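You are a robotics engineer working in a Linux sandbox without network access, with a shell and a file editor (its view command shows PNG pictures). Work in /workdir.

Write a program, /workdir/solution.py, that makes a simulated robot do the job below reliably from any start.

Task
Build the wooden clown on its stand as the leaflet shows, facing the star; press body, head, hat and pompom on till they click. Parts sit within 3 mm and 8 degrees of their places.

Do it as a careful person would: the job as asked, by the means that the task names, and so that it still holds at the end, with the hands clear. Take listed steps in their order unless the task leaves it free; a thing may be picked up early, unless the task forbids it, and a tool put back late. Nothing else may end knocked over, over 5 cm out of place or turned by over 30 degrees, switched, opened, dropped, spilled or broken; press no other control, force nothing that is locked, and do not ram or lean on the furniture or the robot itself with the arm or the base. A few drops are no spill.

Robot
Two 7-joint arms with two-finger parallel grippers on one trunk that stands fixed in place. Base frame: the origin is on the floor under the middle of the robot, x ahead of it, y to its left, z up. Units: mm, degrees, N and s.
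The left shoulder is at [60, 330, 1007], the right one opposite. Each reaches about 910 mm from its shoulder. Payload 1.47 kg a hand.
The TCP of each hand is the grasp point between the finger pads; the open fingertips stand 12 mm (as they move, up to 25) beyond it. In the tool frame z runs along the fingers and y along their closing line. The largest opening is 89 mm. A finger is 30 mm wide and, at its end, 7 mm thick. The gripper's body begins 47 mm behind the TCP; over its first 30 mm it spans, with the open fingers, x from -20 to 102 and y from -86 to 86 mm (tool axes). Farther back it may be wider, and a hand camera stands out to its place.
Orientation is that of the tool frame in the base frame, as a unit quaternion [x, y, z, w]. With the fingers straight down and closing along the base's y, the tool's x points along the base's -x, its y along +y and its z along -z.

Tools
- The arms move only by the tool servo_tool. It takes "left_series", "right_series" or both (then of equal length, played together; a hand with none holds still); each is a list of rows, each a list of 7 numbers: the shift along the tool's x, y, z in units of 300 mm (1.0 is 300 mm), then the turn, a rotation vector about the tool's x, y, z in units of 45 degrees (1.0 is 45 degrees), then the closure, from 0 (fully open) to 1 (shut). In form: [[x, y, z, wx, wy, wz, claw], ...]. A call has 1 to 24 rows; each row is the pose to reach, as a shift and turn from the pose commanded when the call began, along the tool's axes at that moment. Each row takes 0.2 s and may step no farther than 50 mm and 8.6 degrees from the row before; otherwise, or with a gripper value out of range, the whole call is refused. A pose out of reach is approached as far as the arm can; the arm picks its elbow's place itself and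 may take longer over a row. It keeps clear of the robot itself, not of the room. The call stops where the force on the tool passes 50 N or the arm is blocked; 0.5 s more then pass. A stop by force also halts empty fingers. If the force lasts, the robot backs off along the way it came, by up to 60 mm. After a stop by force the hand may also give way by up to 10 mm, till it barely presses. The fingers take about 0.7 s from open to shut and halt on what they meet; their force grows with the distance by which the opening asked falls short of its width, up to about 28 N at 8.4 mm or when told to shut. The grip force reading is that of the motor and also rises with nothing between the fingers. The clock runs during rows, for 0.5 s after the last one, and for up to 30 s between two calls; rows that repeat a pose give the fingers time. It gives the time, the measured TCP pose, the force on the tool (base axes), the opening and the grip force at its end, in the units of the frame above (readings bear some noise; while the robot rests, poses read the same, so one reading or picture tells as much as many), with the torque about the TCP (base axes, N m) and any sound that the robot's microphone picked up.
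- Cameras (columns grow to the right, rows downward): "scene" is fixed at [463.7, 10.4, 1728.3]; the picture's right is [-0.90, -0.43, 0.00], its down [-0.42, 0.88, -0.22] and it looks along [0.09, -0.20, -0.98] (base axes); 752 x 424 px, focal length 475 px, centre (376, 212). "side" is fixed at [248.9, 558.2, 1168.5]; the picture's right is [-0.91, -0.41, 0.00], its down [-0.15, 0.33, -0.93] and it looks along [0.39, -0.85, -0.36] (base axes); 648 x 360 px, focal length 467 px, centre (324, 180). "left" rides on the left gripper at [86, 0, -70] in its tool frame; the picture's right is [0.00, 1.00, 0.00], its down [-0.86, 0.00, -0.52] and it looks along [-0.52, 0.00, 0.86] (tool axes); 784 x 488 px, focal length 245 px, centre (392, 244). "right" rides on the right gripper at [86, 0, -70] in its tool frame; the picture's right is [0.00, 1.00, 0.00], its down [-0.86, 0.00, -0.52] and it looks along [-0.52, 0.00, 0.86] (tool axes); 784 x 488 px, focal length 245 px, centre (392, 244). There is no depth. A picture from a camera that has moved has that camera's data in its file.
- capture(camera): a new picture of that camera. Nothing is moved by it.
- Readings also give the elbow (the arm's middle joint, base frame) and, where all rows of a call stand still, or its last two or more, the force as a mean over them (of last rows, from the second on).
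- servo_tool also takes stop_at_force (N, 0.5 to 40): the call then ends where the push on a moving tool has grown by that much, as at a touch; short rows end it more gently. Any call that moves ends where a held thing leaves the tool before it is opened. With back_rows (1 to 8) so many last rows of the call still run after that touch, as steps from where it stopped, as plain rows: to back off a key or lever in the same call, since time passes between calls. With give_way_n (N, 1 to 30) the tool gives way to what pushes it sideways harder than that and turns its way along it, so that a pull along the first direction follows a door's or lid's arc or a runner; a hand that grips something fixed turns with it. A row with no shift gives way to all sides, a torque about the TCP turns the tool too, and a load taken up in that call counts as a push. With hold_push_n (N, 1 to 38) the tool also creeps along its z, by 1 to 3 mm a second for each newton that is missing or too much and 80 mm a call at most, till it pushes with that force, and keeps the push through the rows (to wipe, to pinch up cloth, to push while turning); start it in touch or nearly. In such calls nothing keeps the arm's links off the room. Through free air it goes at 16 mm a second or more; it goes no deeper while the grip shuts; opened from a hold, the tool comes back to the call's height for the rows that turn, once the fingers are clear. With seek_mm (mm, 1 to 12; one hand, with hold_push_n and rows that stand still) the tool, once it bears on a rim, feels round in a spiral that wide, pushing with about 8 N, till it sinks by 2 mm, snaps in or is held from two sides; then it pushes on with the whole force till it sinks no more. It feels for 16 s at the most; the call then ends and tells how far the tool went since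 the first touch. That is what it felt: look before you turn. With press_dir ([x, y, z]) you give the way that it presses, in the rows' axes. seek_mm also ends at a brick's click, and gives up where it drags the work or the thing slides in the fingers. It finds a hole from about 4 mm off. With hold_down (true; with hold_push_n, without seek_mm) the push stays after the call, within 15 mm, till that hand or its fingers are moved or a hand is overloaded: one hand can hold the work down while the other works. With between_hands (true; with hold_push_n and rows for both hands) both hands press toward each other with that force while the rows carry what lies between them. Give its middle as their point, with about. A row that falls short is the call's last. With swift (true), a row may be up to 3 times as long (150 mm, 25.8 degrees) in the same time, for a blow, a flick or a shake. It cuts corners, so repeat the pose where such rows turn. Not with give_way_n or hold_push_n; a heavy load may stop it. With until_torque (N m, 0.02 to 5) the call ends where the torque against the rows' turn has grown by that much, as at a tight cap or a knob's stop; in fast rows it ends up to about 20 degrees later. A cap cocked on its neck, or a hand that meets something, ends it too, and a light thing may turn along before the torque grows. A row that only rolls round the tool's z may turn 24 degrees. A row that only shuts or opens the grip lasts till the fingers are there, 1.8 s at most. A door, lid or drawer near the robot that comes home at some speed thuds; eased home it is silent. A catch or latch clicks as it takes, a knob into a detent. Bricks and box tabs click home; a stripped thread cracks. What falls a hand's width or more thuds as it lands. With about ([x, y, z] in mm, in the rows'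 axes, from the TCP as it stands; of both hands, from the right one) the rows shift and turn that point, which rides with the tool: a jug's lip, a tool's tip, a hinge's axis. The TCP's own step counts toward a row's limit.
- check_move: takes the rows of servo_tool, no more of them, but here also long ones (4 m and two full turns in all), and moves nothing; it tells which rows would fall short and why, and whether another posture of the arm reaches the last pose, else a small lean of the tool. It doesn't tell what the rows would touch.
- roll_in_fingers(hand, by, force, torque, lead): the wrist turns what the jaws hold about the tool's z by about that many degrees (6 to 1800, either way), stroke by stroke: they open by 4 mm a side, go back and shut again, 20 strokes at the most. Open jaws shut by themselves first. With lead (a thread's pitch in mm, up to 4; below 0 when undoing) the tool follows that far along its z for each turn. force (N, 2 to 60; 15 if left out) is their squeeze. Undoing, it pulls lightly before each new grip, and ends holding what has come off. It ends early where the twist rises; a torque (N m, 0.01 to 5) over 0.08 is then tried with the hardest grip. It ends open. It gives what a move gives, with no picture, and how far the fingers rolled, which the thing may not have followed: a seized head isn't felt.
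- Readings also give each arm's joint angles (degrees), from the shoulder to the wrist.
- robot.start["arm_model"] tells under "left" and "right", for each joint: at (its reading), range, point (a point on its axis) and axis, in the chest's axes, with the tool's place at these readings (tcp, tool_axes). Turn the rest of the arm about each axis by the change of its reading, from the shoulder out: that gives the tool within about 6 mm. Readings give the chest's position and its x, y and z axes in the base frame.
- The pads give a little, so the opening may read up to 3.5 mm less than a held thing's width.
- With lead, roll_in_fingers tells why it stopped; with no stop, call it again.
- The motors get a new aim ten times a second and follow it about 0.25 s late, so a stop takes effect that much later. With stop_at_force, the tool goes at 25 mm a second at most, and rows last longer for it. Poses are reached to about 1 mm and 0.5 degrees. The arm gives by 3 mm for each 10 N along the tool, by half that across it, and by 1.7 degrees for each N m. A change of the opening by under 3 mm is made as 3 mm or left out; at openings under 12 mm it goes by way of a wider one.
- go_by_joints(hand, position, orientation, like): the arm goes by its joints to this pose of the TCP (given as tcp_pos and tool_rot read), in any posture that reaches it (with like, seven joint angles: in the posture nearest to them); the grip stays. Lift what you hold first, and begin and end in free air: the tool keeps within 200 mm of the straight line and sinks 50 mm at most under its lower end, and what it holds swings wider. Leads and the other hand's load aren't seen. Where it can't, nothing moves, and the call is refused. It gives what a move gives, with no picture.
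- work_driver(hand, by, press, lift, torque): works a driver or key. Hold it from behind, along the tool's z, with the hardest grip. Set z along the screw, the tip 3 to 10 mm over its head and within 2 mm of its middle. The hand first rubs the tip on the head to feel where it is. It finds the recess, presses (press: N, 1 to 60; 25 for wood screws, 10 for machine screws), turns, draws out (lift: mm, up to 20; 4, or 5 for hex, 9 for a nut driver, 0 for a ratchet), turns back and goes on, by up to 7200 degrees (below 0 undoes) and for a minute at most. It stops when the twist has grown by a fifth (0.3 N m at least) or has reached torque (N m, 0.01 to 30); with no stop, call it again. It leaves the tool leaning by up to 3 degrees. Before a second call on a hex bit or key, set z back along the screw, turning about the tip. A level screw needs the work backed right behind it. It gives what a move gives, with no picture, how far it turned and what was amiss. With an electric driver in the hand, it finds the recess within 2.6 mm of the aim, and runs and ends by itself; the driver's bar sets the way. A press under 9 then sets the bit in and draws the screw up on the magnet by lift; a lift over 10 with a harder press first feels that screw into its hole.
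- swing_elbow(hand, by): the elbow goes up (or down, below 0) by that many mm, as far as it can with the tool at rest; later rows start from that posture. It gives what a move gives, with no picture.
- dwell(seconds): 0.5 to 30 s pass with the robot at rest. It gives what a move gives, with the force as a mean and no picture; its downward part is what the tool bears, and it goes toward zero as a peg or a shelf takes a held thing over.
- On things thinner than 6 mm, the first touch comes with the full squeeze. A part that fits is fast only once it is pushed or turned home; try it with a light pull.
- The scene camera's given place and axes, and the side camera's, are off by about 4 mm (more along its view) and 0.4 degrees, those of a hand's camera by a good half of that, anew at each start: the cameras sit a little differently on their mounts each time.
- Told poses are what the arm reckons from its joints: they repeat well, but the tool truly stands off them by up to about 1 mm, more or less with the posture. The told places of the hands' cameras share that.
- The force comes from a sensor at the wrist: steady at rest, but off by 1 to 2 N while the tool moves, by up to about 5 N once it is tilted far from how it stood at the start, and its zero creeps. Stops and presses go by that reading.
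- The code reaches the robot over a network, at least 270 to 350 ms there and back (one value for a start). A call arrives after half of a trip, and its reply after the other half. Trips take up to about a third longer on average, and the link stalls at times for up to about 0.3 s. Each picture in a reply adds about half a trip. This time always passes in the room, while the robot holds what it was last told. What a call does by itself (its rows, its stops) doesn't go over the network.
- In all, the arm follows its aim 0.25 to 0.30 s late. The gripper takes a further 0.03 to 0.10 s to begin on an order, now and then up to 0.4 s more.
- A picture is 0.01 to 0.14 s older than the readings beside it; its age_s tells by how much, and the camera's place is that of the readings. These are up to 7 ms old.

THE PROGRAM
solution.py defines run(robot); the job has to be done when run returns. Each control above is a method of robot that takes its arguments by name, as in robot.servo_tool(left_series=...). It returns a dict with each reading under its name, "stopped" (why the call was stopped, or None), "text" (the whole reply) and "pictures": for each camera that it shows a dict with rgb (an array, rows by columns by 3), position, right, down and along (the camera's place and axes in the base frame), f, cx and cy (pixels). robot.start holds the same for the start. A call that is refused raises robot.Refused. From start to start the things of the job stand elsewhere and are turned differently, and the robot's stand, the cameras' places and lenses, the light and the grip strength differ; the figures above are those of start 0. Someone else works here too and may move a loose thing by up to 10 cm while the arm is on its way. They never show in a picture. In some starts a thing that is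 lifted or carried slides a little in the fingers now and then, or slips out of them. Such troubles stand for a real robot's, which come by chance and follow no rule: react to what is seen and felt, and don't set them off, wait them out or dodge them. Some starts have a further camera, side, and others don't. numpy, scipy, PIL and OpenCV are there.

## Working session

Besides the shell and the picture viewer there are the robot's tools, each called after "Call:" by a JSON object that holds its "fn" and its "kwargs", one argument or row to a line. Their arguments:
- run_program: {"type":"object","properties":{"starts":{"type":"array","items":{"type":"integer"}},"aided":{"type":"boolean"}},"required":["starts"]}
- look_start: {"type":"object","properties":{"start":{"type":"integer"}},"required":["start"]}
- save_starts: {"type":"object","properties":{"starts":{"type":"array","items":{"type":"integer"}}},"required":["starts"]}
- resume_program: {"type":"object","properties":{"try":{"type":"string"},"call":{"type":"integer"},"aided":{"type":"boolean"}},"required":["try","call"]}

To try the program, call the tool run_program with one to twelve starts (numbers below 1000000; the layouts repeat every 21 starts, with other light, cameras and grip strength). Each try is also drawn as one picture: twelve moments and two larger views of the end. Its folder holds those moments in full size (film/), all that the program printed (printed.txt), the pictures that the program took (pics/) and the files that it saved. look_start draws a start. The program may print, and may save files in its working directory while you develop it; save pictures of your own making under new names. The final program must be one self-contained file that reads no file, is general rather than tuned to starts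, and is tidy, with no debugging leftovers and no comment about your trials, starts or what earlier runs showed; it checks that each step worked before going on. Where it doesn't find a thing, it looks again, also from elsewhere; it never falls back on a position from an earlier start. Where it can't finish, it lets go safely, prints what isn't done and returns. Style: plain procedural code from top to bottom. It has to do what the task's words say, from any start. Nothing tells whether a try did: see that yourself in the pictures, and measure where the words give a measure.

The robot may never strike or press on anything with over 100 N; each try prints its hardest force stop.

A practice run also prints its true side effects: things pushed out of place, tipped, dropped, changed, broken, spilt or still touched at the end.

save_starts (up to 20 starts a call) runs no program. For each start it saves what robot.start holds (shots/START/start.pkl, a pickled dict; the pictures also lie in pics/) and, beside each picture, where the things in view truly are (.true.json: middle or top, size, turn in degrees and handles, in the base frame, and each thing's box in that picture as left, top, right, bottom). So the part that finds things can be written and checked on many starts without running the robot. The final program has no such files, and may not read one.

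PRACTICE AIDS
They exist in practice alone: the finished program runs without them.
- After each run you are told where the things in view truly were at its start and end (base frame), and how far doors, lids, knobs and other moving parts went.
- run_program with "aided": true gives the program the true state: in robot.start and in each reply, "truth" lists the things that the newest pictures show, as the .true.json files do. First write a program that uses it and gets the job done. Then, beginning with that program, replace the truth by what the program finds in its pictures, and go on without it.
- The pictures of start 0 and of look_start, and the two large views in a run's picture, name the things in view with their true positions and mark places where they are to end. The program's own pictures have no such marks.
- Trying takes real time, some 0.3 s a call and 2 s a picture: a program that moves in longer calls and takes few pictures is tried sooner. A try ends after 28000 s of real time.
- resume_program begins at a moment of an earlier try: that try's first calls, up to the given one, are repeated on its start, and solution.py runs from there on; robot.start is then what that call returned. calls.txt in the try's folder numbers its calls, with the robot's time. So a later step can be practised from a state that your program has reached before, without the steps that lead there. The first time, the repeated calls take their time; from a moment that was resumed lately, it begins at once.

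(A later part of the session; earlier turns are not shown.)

```bash
cd /workdir && cat src/c_vision2.py src/d_arms.py
```

```text
# ---------------------------------------------------------------- finding things

SEARCH_ORDER = ('rack', 'stand', 'balloon', 'body', 'head', 'ruff', 'hair', 'hat', 'shoe', 'shoe', 'arm', 'arm',
                'bead', 'bead', 'frill', 'frill', 'pompom')
SURE = dict(rack=1.3, stand=1.1, balloon=1.4, body=1.35, head=1.3, ruff=1.35, hair=1.45, hat=1.1, shoe=1.45, arm=1.35,
            bead=1.1, frill=1.15, pompom=1.35)       # scores from which a find is beyond doubt
LYING = ('body', 'head', 'arm')
SLABS = ('stand', 'rack')
MAIN_COLOURS = dict(rack=[WOOD], stand=[DARK], balloon=[GREEN], body=[BLUE], head=[WHITE], ruff=[WHITE], hair=[RED],
                    hat=[BLUE, YELLOW, WOOD], shoe=[RED], arm=[YELLOW], bead=[BLUE, YELLOW, WOOD], frill=[WHITE], pompom=[WHITE, DARK])


def likeness(pictures, kind, poses):
    """How well a part at each of these poses agrees with the colours in and round its image."""
    model = MODELS[kind]
    points = apply(poses, model['probes']).astype(np.float32)
    normals = (model['normals'] @ np.swapaxes(poses[:, :3, :3], 1, 2)).astype(np.float32)
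    main = MODELS['colours'][:, MAIN_COLOURS[kind]].sum(1)
    inner, inner_count, outer, outer_count = 0, 0.05, 0, 0.05
    for picture in pictures:
        facing = (unit(picture['pose'][:3, 3] - points) * normals).sum(-1)
        index, seen = index_at(picture, points)
        weight = seen * np.maximum(facing, 0) * model['weights']
        agreement = MODELS['colours'][index, model['colours']]
        if len(MAIN_COLOURS[kind]) > 1:
            agreement = 0.4 * agreement + 0.6 * main[index]
        inner = inner + (weight * (agreement - 0.7 * MODELS['colours'][index, TABLE])).sum(1)
        inner_count = inner_count + weight.sum(1)
        index, seen = index_at(picture, points + (3 + 4 * (kind in SLABS)) * normals)
        weight = seen * (np.abs(facing) < 0.3) * model['weights']
        outer = outer + (weight * (main[index] - 0.5 * MODELS['colours'][index, TABLE])).sum(1)
        outer_count = outer_count + weight.sum(1)
    middles = apply(poses, model['middle'][None])[:, 0]
    on_table = (middles[:, 0] > ROOM['front'] - 10) & (room_gap(middles + 30 * UP) > 0)
    return np.where(on_table, inner / inner_count - 0.5 * outer / outer_count, -1)


def ground(points):
    """The height at which things rest below some points: on the table, the stand's plate or the rack."""
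    height = np.full(points.shape[:-1], ROOM['top'])
    for thing in known_things():
        if thing['kind'] in SLABS:
            size = MODELS[thing['kind']]['pieces'][0]['corners'].max(0)
            local = (points - thing['pose'][:3, 3]) @ thing['pose'][:3, :2]
            height[(np.abs(local) < size[:2] - 1.5).all(-1)] = ROOM['top'] + size[2]
    return height


def set_on_table(kind, rotations, middles, lifts=0.0, anywhere=False):
    """Poses with these rotations, the part's middle over these spots and its lowest point on the table or ground."""
    model = MODELS[kind]
    poses = frame(middles - rotations @ model['middle'], rotations)
    hull = apply(poses, model['hull'])
    poses[..., 2, 3] += lifts + ((ground(hull) if anywhere else ROOM['top']) - hull[..., 2]).max(-1)
    return poses


def view_past(picture, things, anywhere):
    """A picture without some known things; in a search anywhere, the bare plate and rack count as table."""
    bodies, index = list(picture['hands']), picture['index']
    for thing in things:
        pieces = MODELS[thing['kind']]['pieces']
        if anywhere and thing['kind'] in SLABS:
            bare = MODELS['colours'][index, pieces[0]['colours'][0]] > 0.4
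            bare &= ~uncovered(picture, [(pieces[:1], thing['pose'])])
            index, pieces = np.where(bare, colour_index(np.full(3, 128)), index), pieces[1:]
        bodies.append((pieces, thing['pose']))
    return dict(picture, index=index, clear=uncovered(picture, bodies))


def likely_spots(pictures, kind, height, near, reach, anywhere):
    """Places over the table where the pictures agree on a part's main colours."""
    spots = np.mgrid[ROOM['front']:880:4, ROOM['wall']:280:4, height:height + 1].reshape(3, -1).T
    spots = spots[(length(spots[:, :2] - near[:2]) < reach) & (room_gap(spots) > 0)]
    spots[:, 2] += (ground(spots) - ROOM['top']) * anywhere
    votes, views = np.zeros(len(spots)), 0.7
    for picture in pictures:
        index, seen = index_at(picture, spots)
        votes, views = votes + seen * MODELS['colours'][index][:, MAIN_COLOURS[kind]].sum(1), views + seen
    votes, found = votes / views, []
    while len(votes) and votes.max() > 0.2 and len(found) < 40:
        around = length(spots - spots[votes.argmax()])
        close = around < MODELS[kind]['radius']
        found.append(np.average(spots[close], 0, votes[close] ** 3))
        votes[(length(spots - found[-1]) < 0.8 * MODELS[kind]['radius']) | (around < 6)] = 0
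    return found


def scatter(kind, spot, rests, count):
    """Rotations and middles of a part resting anyhow near a spot."""
    return (turn('Z', RNG.uniform(0, 360, count)) @ rests[RNG.integers(len(rests), size=count)],
            spot + RNG.normal(0, 0.15 * MODELS[kind]['radius'], (count, 3)))


def anneal(pictures, kind, spot, rests, anywhere):
    """The pose near a spot that best agrees with the pictures: one of rest, unless the part may be leaning."""
    model, leaning = MODELS[kind], anywhere or kind in ('arm', 'balloon')
    count = 150 if len(rests) > 1 else 80
    rotations, middles = scatter(kind, spot, rests, count)
    lifts = np.full(count, 2.0 * (kind == 'balloon'))
    for scale in np.geomspace(1, 0.1, 12 if len(rests) > 1 else 8):
        poses = set_on_table(kind, rotations, middles, lifts, anywhere)
        scores = likeness(pictures, kind, poses)
        best = np.argsort(-scores)[np.arange(count) % max(2, int(count * 0.2 * scale))]
        fresh = np.arange(count) >= 2
        free = (RNG.random(count) < 0.4) * fresh * leaning
        swings = RNG.normal(0, 20 * scale, (count, 3)) * np.c_[free, free, fresh]
        swings[:, 2] += 180 * fresh * (RNG.random(count) < 0.1)
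        rotations = from_vector(swings * [1, 1, 0]) @ turn('Z', swings[:, 2]) @ rotations[best]
        middles = middles[best] + RNG.normal(0, (2 + 0.12 * model['radius']) * scale, (count, 3)) * fresh[:, None]
        lifts = np.maximum(0, lifts[best] + RNG.normal(0, 4 * scale, count) * free)
    return poses[scores.argmax()], scores.max()


def clearance(thing):
    """How high a thing's lowest point is over the ground."""
    hull = apply(thing['pose'], MODELS[thing['kind']]['hull'])
    return (hull[:, 2] - (ROOM['top'] if thing['kind'] in SLABS else ground(hull))).min()


def leeway_at_rest(thing):
    """A thing that stands flat on the ground is kept so; any other may lie anyhow."""
    standing = abs(thing['pose'][2, 2]) > 0.9999 and abs(clearance(thing)) < 1.5
    return (np.eye(3), (5, 5, 0.2), (0.05, 0.05, 15)) if standing else (np.eye(3), (5, 5, 2), (10, 10, 15))


def refine(pictures, thing, around, reaches=(6, 4, 3, 2, 2), anchor=None, leeway=None):
    """Fits a loose thing to the pictures and scores it."""
    fit(pictures, [thing], [leeway or leeway_at_rest(thing)], around, reaches, anchor)
    thing['score'] = likeness(pictures, thing['kind'], thing['pose'][None])[0] + thing['support']
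    return thing


def best_spin(pictures, thing, around, rests):
    """Tries turns about a thing's middle that mainly move its small features, and keeps the best fit."""
    kind, angles = thing['kind'], np.arange(0, 360, 8.0)
    for _ in range(2 if len(rests) > 1 else int(kind in ('stand', 'shoe'))):
        axes = thing['pose'][:3, :3]
        spins = [turn('Z', [180]) @ axes]
        if len(rests) > 1:
            spins += [axes @ turn(axis, angles) @ turn('Y', flip) for axis in 'XZ' for flip in (0, 180)]
            spins += [scatter(kind, 0, rests, 500)[0]]
        spins = np.concatenate(spins)
        spins = spins[angle_between(spins[:, :, 1], axes[:, 1]) > 15]
        poses = frame(centre_of(thing) - spins @ MODELS[kind]['middle'], spins)
        rival = refine(pictures, dict(kind=kind, pose=poses[likeness(pictures, kind, poses).argmax()]), around)
        if rival['score'] < thing['score']:
            break
        thing = rival
    return thing


def settle(pictures, thing, around):
    """Lays a find flat on the ground if it nearly lies so.  A shoe's outline tells which way up it is."""
    kind, axes = thing['kind'], thing['pose'][:3, :3]
    if abs(axes[2, 2]) < 0.94 or kind in ('arm', 'balloon'):
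        return thing
    flats = []
    for over in (0, 180)[:1 + (kind == 'shoe')]:
        turned = axes @ turn('Y', over)
        up = np.sign(turned[2, 2]) * UP
        turned = from_vector(unit(np.cross(turned[:, 2], up)) * angle_between(turned[:, 2], up)) @ turned
        flat = dict(kind=kind, pose=set_on_table(kind, turned, centre_of(thing), anywhere=True))
        flats.append(refine(pictures, flat, around))
    flat = max(flats, key=lambda flat: flat['support'] + 0.015 * flat['pose'][2, 2])
    log('  settle', kind, 'tilt %.0f support %.2f score %.2f ->' % (angle_between(axes[:, 2], UP), thing['support'], thing['score']), ['%.0f %.2f %.2f' % (f['pose'][2, 2], f['support'], f['score']) for f in flats])  # DEV
    return flat if flat['support'] > thing['support'] - 0.07 and flat['score'] > thing['score'] - 0.25 else thing


def look_for(pictures, kind, around, near=np.zeros(3), reach=np.inf, anywhere=False, seeds=5):
    """The best find of a part among things already known, or None.  A part that may be anywhere may lie anyhow."""
    model = MODELS[kind]
    views = [view_past(picture, around, anywhere) for picture in pictures]
    rests = model['rests'] if anywhere or kind in LYING else np.eye(3)[None]
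    main = model['probes'][np.isin(model['colours'], MAIN_COLOURS[kind])]
    height = np.percentile(apply(set_on_table(kind, rests, np.zeros(3)), main)[..., 2], 60)
    spots, finds = [], []
    for spot in likely_spots(views, kind, height, near, reach, anywhere):
        close = sorted((view for view in views if within(view, project(view, spot)[0], 15)),
                       key=lambda view: project(view, spot)[1])[:7]
        if close:
            poses = set_on_table(kind, *scatter(kind, spot, rests, 30), anywhere=anywhere)
            spots.append((likeness(close, kind, poses).max(), spot, close))
    spots.sort(key=lambda spot: -spot[0])
    candidates = [(*anneal(close, kind, spot, rests, anywhere), close) for _, spot, close in spots[:seeds]]
    candidates.sort(key=lambda candidate: -candidate[1])
    for pose, score, close in candidates[:4]:
        if score < max(0.15, candidates[0][1] - 0.3):
            break
        thing = refine(close, dict(kind=kind, pose=pose), around)
        if thing['support'] > 0.3:
            thing = best_spin(close, thing, around, rests)
            thing = settle(close, thing, around) if anywhere else thing
        finds.append(thing)
    for thing in finds: log('  candidate', kind, centre_of(thing), 'tilt %.0f score %.2f support %.2f' % (angle_between(thing['pose'][:3, 2], UP), thing['score'], thing['support']))  # DEV
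    return max(finds, key=lambda thing: thing['score'], default=None)
# ---------------------------------------------------------------- arms

JOINT_LOW = np.array([-165, -105, -165, 30, -165, -75, -168.0])
JOINT_HIGH = np.array([165, 108, 165, 170, 165, 140, 168.0])
LINK_RADII = np.array([65, 65, 68, 62, 62, 58, 52, 46, 42, 48, 56, 54, 56, 48, 46.0])
EMPTY = 1.5            # fingers that shut further than this hold nothing


class Setback(Exception):
    """A step did not work as planned and has to be planned anew."""


class NoWay(Setback):
    """An arm was not moved, as no free way was found for it."""


def take_readings(reply):
    for hand in HANDS:
        ARMS[hand].update(
            pose=frame(reply[hand + '_tcp_pos'], Rotation.from_quat(reply[hand + '_tool_rot']).as_matrix()),
            joints=np.array(reply[hand + '_joint angles']), opening=reply[hand + '_width'],
            force=np.array(reply[hand + '_force']))
    LINK['time'] = reply['time']  # DEV
    heard = reply.get('text', '').partition('heard:')[2].partition('\n')[0]
    if heard: log('HEARD', heard)  # DEV
    LINK['clicks'] = LINK.get('clicks', 0) + ('snap' in heard or 'click' in heard)
    return reply


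def load_arms(start):
    chest = np.array(start['chest position'])
    for hand in HANDS:
        model = start['arm_model'][hand]
        axes = unit(np.array(model['axis'], float))
        tool = Rotation.from_matrix(np.array(model['tool_axes']).T).as_matrix()
        ARMS[hand] = dict(zero=np.array(model['at']), axes=axes, pivots=np.array(model['point']) + chest,
                          skews=np.array([np.cross(np.eye(3), axis) for axis in axes]),
                          tool=frame(np.array(model['tcp']) + chest, tool),
                          claw=0.0, mount=np.eye(4), load=None)
    take_readings(start)


def forward(hand, joints):
    """Tool poses for rows of joint angles, with a point on each joint's axis and that axis."""
    arm = ARMS[hand]
    angles = np.radians(np.atleast_2d(joints) - arm['zero'])[..., None, None]
    rotation, shift = np.tile(np.eye(3), (len(angles), 1, 1)), 0
    pivots, axes = [], []
    for i, skew in enumerate(arm['skews']):
        pivots.append(rotation @ arm['pivots'][i] + shift)
        axes.append(rotation @ arm['axes'][i])
        rotation = rotation @ (np.eye(3) + np.sin(angles[:, i]) * skew + (1 - np.cos(angles[:, i])) * (skew @ skew))
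        shift = pivots[-1] - rotation @ arm['pivots'][i]
    return frame(shift, rotation) @ arm['tool'], np.stack(pivots, 1), np.stack(axes, 1)


def inverse(hand, poses, seed=None, rounds=30):
    """Joint angles for tool poses, and which are reached.  The elbow is kept upright and off the wall."""
    poses = poses.reshape(-1, 4, 4)
    joints = np.tile([0.0, 30, 0, 80, 0, 45, 0], (len(poses), 1))
    if seed is None:
        side = 1 if hand == 'right' else -1
        joints[:, 0] = side * heading(poses[:, :3, 3] - 200 * poses[:, :3, 2] - ARMS[hand]['pivots'][0])
        rest = np.swapaxes(forward(hand, joints)[0][:, :3, :3], 1, 2) @ poses[:, :3, :3]
        roll = np.arctan2(rest[:, 1, 0] - rest[:, 0, 1], rest[:, 0, 0] + rest[:, 1, 1])
        joints[:, 6] = np.clip(side * np.degrees(roll), -165, 165)
    else:
        joints[:] = seed
    for step in range(rounds):
        now, pivots, axes = forward(hand, joints)
        error = np.c_[(poses[:, :3, 3] - now[:, :3, 3]) / 250,
                      np.radians(to_vector(poses[:, :3, :3] @ np.swapaxes(now[:, :3, :3], 1, 2)))]
        columns = np.concatenate([np.cross(axes, now[:, None, :3, 3] - pivots) / 250, axes], 2)
        jacobian = np.swapaxes(columns, 1, 2)
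        early = step < rounds - 6
        pull = -np.radians(joints) * [0, 0, 0.3, 0, 0.09, 0, 0] * (early and seed is None)
        if early and hand == 'right':
            forearm = pivots[:, 3] + 40 * axes[:, 4] - 72 * axes[:, 3]
            inward = np.cross(axes[:, :3], forearm[:, None] - pivots[:, :3])[..., 1]
            pull[:, :3] += inward * np.maximum(0, ROOM['wall'] + 135 - forearm[:, 1:2]) / 50000
        damped = jacobian @ columns + np.eye(6) * (0.01 if early else 1e-4)
        change = columns @ np.linalg.solve(damped, error[..., None] - jacobian @ pull[..., None])
        change = np.degrees(change[..., 0] + pull)
        change *= np.minimum(1, 20 / (np.abs(change).max(1, keepdims=True) + 1e-9))
        joints = np.clip(joints + change, JOINT_LOW, JOINT_HIGH)
    now = forward(hand, joints)[0]
    return joints, (length(poses[:, :3, 3] - now[:, :3, 3]) < 1) & (np.abs(poses - now)[:, :3, :3].max((1, 2)) < 0.006)


def strain(joints):
    """Grows from nothing as postures near a joint's limit or a straight arm."""
    slack = np.minimum(joints - JOINT_LOW, JOINT_HIGH - joints)
    return (np.maximum(0, 1 - slack / 20) ** 2).sum(-1)


def link_balls(hand, joints):
    """Tool poses, and the centres of balls (with LINK_RADII) that cover the arm."""
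    poses, pivots, axes = forward(hand, joints)
    side = 1 if hand == 'left' else -1
    shoulder, elbow, wrist = pivots[:, 1], pivots[:, 3], pivots[:, 4]
    upper, fore, elbow_out, wrist_out = (side * axes[:, i] * sign for i, sign in ((2, -1), (4, -1), (3, 1), (5, 1)))
    flange, knuckle = (poses[:, :3, 3] - back * poses[:, :3, 2] for back in (150, 250))
    return poses, np.stack([
        shoulder + 130 * upper, shoulder + 215 * upper, elbow - 20 * elbow_out, elbow + 72 * elbow_out,
        wrist - 310 * fore + 55 * elbow_out, wrist - 245 * fore + 20 * elbow_out, wrist - 180 * fore,
        wrist - 120 * fore + 55 * wrist_out, wrist - 60 * fore + 80 * wrist_out, wrist + 70 * wrist_out,
        wrist - 15 * wrist_out, (wrist + knuckle) / 2, knuckle, (knuckle + flange) / 2, flange], 1)


def room_gap(points):
    """How far points are from the table top, the side wall and the leaflets that lean back."""
    height = points[..., 2] - ROOM['top']
    return np.minimum(np.minimum(height, points[..., 1] - ROOM['wall']),
                      (np.interp(points[..., 1], *ROOM['leaflet']) - points[..., 0]) * 0.96 + height * 0.28)


def hand_points(opening):
    opening = round(opening)
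    if ('skin', opening) not in MODELS:
        pieces = hand_pieces(opening)
        MODELS['skin', opening] = np.concatenate([surface(pieces[:6], 4)[0], surface(pieces[6:], 9)[0]]
                                                 + [piece['corners'] for piece in pieces])
    return MODELS['skin', opening]


def hand_gap(poses, opening, points, most=60.0):
    """How far a hand at each of these poses stays from some points, up to most."""
    gaps = np.full(len(poses), float(most))
    if not len(poses):
        return gaps
    spots = poses[:, :3, 3]
    points = points[((points > spots.min(0) - 180 - most) & (points < spots.max(0) + 180 + most)).all(1)]
    for start in range(0, len(poses) if len(points) else 0, 64):
        back = invert(poses[start:start + 64]).astype(np.float32)
        x, y, z = np.swapaxes(back[:, :3, :3] @ points.T.astype(np.float32) + back[:, :3, 3:], 0, 1)
        y = np.abs(y)
        near = (z < 26 + most) & (z > -160 - most) & (y < opening / 2 + 48 + most) & (np.abs(x - 30) < 88 + most)
        near &= (z < -45 + most) | ((np.abs(x) < 19 + most) & (y < opening / 2 + 42 + most))
        owner = start + np.nonzero(near)[0]
        pieces = hand_pieces(opening)
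        np.minimum.at(gaps, owner, distance_to(pieces[:10:2] + pieces[10:], np.c_[x[near], y[near], z[near]]))
    return gaps


def points_of(things, spacing=None):
    points = np.concatenate([apply(thing['pose'], MODELS[thing['kind']]['points']) for thing in things]
                            + [np.zeros((0, 3))])
    return points if spacing is None else points[thin_out(points, spacing)]


def known_things(*but):
    return [thing for thing in THINGS if not thing.get('lost') and all(thing is not other for other in but)]


def standing_things():
    return [thing for thing in known_things() if all(thing is not ARMS[hand]['load'] for hand in HANDS)]


def arm_gaps(hand, joints, obstacles, other_joints=None):
    """How far an arm's links, short of the hand, stay from the room, some points and the other arm."""
    poses, balls = link_balls(hand, joints)
    gaps = (room_gap(balls) - LINK_RADII).min(1)
    high = obstacles[obstacles[:, 2] > balls[..., 2].min() - 120]
    if len(high):
        high = high[thin_out(high, 15)]
        gaps = np.minimum(gaps, (length(balls[:, 6:, None] - high).min(2) - LINK_RADII[6:]).min(1))
    if other_joints is not None:
        other_poses, others = link_balls(OTHER[hand], other_joints)
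        apart = length(balls[:, :, None] - others[:, None]) - LINK_RADII[:, None] - LINK_RADII
        gaps = np.minimum(gaps, apart.min((1, 2)))
        for tools, links in ((poses, others), (other_poses, balls)):
            for back, radius in ((0, 35), (70, 60)):
                apart = length(backed(tools, back)[:, None, :3, 3] - links) - LINK_RADII - radius
                gaps = np.minimum(gaps, apart[:, :-2].min(1))
    return gaps


def free_gaps(hand, joints, obstacles, other_joints=None):
    """How far an arm, its hand and its load stay from everything, the other arm included."""
    arm, other = ARMS[hand], ARMS[OTHER[hand]]
    other_joints = other['joints'] if other_joints is None else other_joints
    other_pose, other_balls = link_balls(OTHER[hand], other_joints)
    beside = [obstacles, apply(other_pose[0], hand_points(other['opening']))]
    if other['load'] is not None:
        beside.append(apply(other_pose[0] @ other['grip'], MODELS[other['load']['kind']]['points'][::4]))
    beside = np.concatenate(beside)
    poses = forward(hand, joints)[0]
    corners = np.concatenate([piece['corners'] for piece in hand_pieces(arm['opening'])])
    gaps = np.minimum(arm_gaps(hand, joints, beside, other_joints), hand_gap(poses, arm['opening'], beside))
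    if arm['load'] is not None:
        model = MODELS[arm['load']['kind']]
        corners = np.concatenate([corners, apply(arm['grip'], model['hull'][thin_out(model['hull'], 8)])])
        for i, local in enumerate(apply(invert(poses @ arm['grip']), beside)):
            near = local[length(local - model['middle']) < model['radius'] + 30]
            gaps[i] = distance_to(model['core'], near).min(initial=gaps[i])
    corners = apply(poses, corners)
    gaps = np.minimum(gaps, (length(corners[:, :, None] - other_balls[0]) - LINK_RADII).min((1, 2)))
    return np.minimum(gaps, room_gap(corners).min(1))


def all_obstacles():
    return np.concatenate([points_of(standing_things(), 6), ROOM['clutter']])


def leg_is_free(hand, start, end, obstacles):
    """Whether the straight way between two postures keeps clear, and keeps a load over the table."""
    way = np.linspace(start, end, int(np.abs(end - start).max() / 3) + 3)
    gaps = free_gaps(hand, way, obstacles)
    near_ends = [gaps[i] - 3 + 0.4 * np.abs(way - way[i]).max(1) for i in (0, -1)]
    reach = forward(hand, way)[0][:, 0, 3]
    over = ARMS[hand]['load'] is None or reach.min() > min(ROOM['front'] + 30, reach[0], reach[-1]) - 15
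    return over and (gaps >= np.minimum(20, np.minimum(*near_ends))).all()


def route(hand, goal):
    """Postures that lead the arm freely to a goal: straight, else raised, else by detours grown from both ends."""
    ends, obstacles = np.array([ARMS[hand]['joints'], goal]), all_obstacles()
    if leg_is_free(hand, *ends, obstacles):
        return [goal]
    poses, enough = forward(hand, ends)[0], np.minimum(20, free_gaps(hand, ends, obstacles))
    back = unit(ARMS[hand]['pivots'][0] - poses[:, :3, 3]) * [1, 1, 0]
    outs = [[[end]] for end in ends]
    for rise, draw, retreat in ((40, 0, 0), (90, 0, 0), (0, 0, 60), (40, 50, 0), (150, 30, 0), (90, 90, 0), (30, 0, 130)):
        raised, reached = inverse(hand, shifted(backed(poses, retreat), rise * UP + draw * back), ends, 14)
        reached &= free_gaps(hand, raised, obstacles) >= enough
        fresh = [end for end in (0, 1) if reached[end] and leg_is_free(hand, ends[end], raised[end], obstacles)]
        for end in fresh:
            outs[end].append([ends[end], raised[end]])
        if fresh and leg_is_free(hand, outs[0][-1][-1], outs[1][-1][-1], obstacles):
            return outs[0][-1][1:] + outs[1][-1][::-1]
    for attempt in range(200):
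        a, b = (out[RNG.integers(len(out))] for out in outs)
        stray = RNG.normal(0, 0.6 + attempt / 120, 7) * [14, 12, 14, 12, 20, 20, 20]
        middle = np.clip(a[-1] + (b[-1] - a[-1]) * RNG.uniform(0.1, 0.9) + stray, JOINT_LOW + 3, JOINT_HIGH - 3)
        if free_gaps(hand, middle[None], obstacles)[0] > 30:
            free = [leg_is_free(hand, way[-1], middle, obstacles) for way in (a, b)]
            if all(free):
                return a[1:] + [middle] + b[::-1]
            for out, way, reached in zip(outs, (a, b), free):
                if reached and attempt > 40 and len(way) < 4:
                    out.append(way + [middle])
    raise NoWay('no free way for the %s arm' % hand)


def hop_size(hand, start, end, most):
    """The share of a leg that go_by_joints can take at once, with the tool near its straight line."""
    hops = np.ceil(np.abs(end - start).max() / most + 1e-6)
    while hops < 10:
        spots = forward(hand, np.linspace(start, start + (end - start) / hops, 12))[0][:, :3, 3]
        if (length(spots - np.linspace(spots[0], spots[-1], 12)).max() < 110
                and spots[:, 2].min() > spots[[0, -1], 2].min() - 25):
            break
        hops += 1
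    return 1 / hops


def travel(hand, goal):
    """Takes an arm to a posture through free air."""
    arm, most = ARMS[hand], 100.0
    way = route(hand, goal)
    for _ in range(60):
        share = hop_size(hand, arm['joints'], way[0], most)
        hop = share * (way[0] - arm['joints'])
        posture = arm['joints'] + hop
        pose = forward(hand, posture)[0][0]
        try:
            reply = take_readings(LINK['robot'].go_by_joints(
                hand=hand, position=pose[:3, 3].tolist(), like=posture.tolist(),
                orientation=Rotation.from_matrix(pose[:3, :3]).as_quat().tolist()))
            most = min(100.0, 1.3 * most)
        except LINK['robot'].Refused as refusal:
            log('refused', hand, arm['joints'], posture, 'other', ARMS[OTHER[hand]]['joints'], refusal)  # DEV
            if np.abs(hop).max() > 15:
                most = 0.6 * np.abs(hop).max()
                continue
            reply = glide(hand, [pose], stop_at_force=10)
        log('hop', hand, pose[:3, 3], 'q', posture.round(), 'dq', (arm['joints'] - posture).round(), reply['stopped'])  # DEV
        carry_loads(reply)
        if reply['stopped'] or length(arm['pose'][:3, 3] - pose[:3, 3]) > 15:
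            log('STOPPED', remarks(reply), arm['pose'][:3, 3], pose[:3, 3])  # DEV
            raise Setback('the %s arm was stopped on its way' % hand)
        if np.abs(arm['joints'] - posture).max() > 40:
            way = route(hand, goal)
        elif share == 1:
            way = way[1:]
            if not way:
                return carry_loads(take_readings(LINK['robot'].dwell(seconds=0.5)))
    raise Setback('the %s arm does not arrive' % hand)


def carry_loads(reply):
    """Moves what the hands hold along with them, and notices when it is gone."""
    if 'left the tool' in (reply['stopped'] or ''):
        take_readings(LINK['robot'].dwell(seconds=2))
    for hand in HANDS:
        arm = ARMS[hand]
        part = arm['load']
        if part is not None:
            part['pose'] = arm['pose'] @ arm['grip']
            if arm['opening'] < EMPTY:
                arm['load'] = None
                part.update(lost='seat' not in part, fallen=True, looked=False)
                raise Setback('the %s slipped out of the %s hand' % (part['kind'], hand))


def glide(hand, goals, stride=25.0, rest=0, **options):
    """Moves the tool along straight lines through some poses, by at most stride mm a row."""
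    arm = ARMS[hand]
    here, way = arm['pose'], []
    for goal in goals:
        shift, swing = goal[:3, 3] - here[:3, 3], to_vector(goal[:3, :3] @ here[:3, :3].T)
        count = int(max(1, np.ceil(length(shift) / stride), np.ceil(length(swing) / 5)))
        shares = np.arange(1, count + 1)[:, None] / count
        way += list(frame(here[:3, 3] + shares * shift, from_vector(shares * swing) @ here[:3, :3]))
        here = goal
    way += [here] * rest
    here = arm['pose']
    while way:
        steps = invert(here) @ np.array(way[:24])
        rows = np.c_[steps[:, :3, 3] / 300, to_vector(steps[:, :3, :3]) / 45, np.full(len(steps), arm['claw'])]
        reply = take_readings(LINK['robot'].servo_tool(**{hand + '_series': rows.tolist()}, **options))
        here, way = way[:24][-1], way[24:]
        log('glide', hand, arm['pose'][:3, 3], 'err', arm['pose'][:3, 3] - here[:3, 3], 'F', arm['force'], 'w', arm['opening'], (reply['stopped'] or '')[:90])  # DEV
        carry_loads(reply)
        if reply['stopped']:
            break
    return reply


def set_opening(hand, opening):
    """Moves the fingers and waits for them; an opening of nothing grips with full force."""
    ARMS[hand]['claw'] = float(np.clip(1 - opening / FULL_OPENING, 0, 1))
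    return glide(hand, [ARMS[hand]['pose']], rest=2)


def snapshot(hand):
    """A picture from a hand's camera, with the places of both hands in it."""
    arm = ARMS[hand]
    shot = LINK['robot'].capture(camera=hand)
    picture = picture_from(shot['pictures'][hand])
    arm['pose'] = picture['told'] @ invert(CAMERA_MOUNT)
    carry_loads(shot)
    picture.update(hand=hand, pose=picture['told'] @ arm['mount'],
                   hands=[(hand_pieces(ARMS[h]['opening'])[:10 if h == hand else None], ARMS[h]['pose']) for h in HANDS])
    if 'table' in arm:
        develop(picture, arm['table'])
    keep(picture, shot)  # DEV
    return picture


def picture_from(shot):
    axes = Rotation.from_matrix(np.array([shot['right'], shot['down'], shot['along']]).T).as_matrix()
    pose = frame(shot['position'], axes)
    return dict(raw=shot['rgb'], told=pose, pose=pose, f=shot['f'], centre=np.array([shot['cx'], shot['cy']], float),
                hand=None, hands=[])
```

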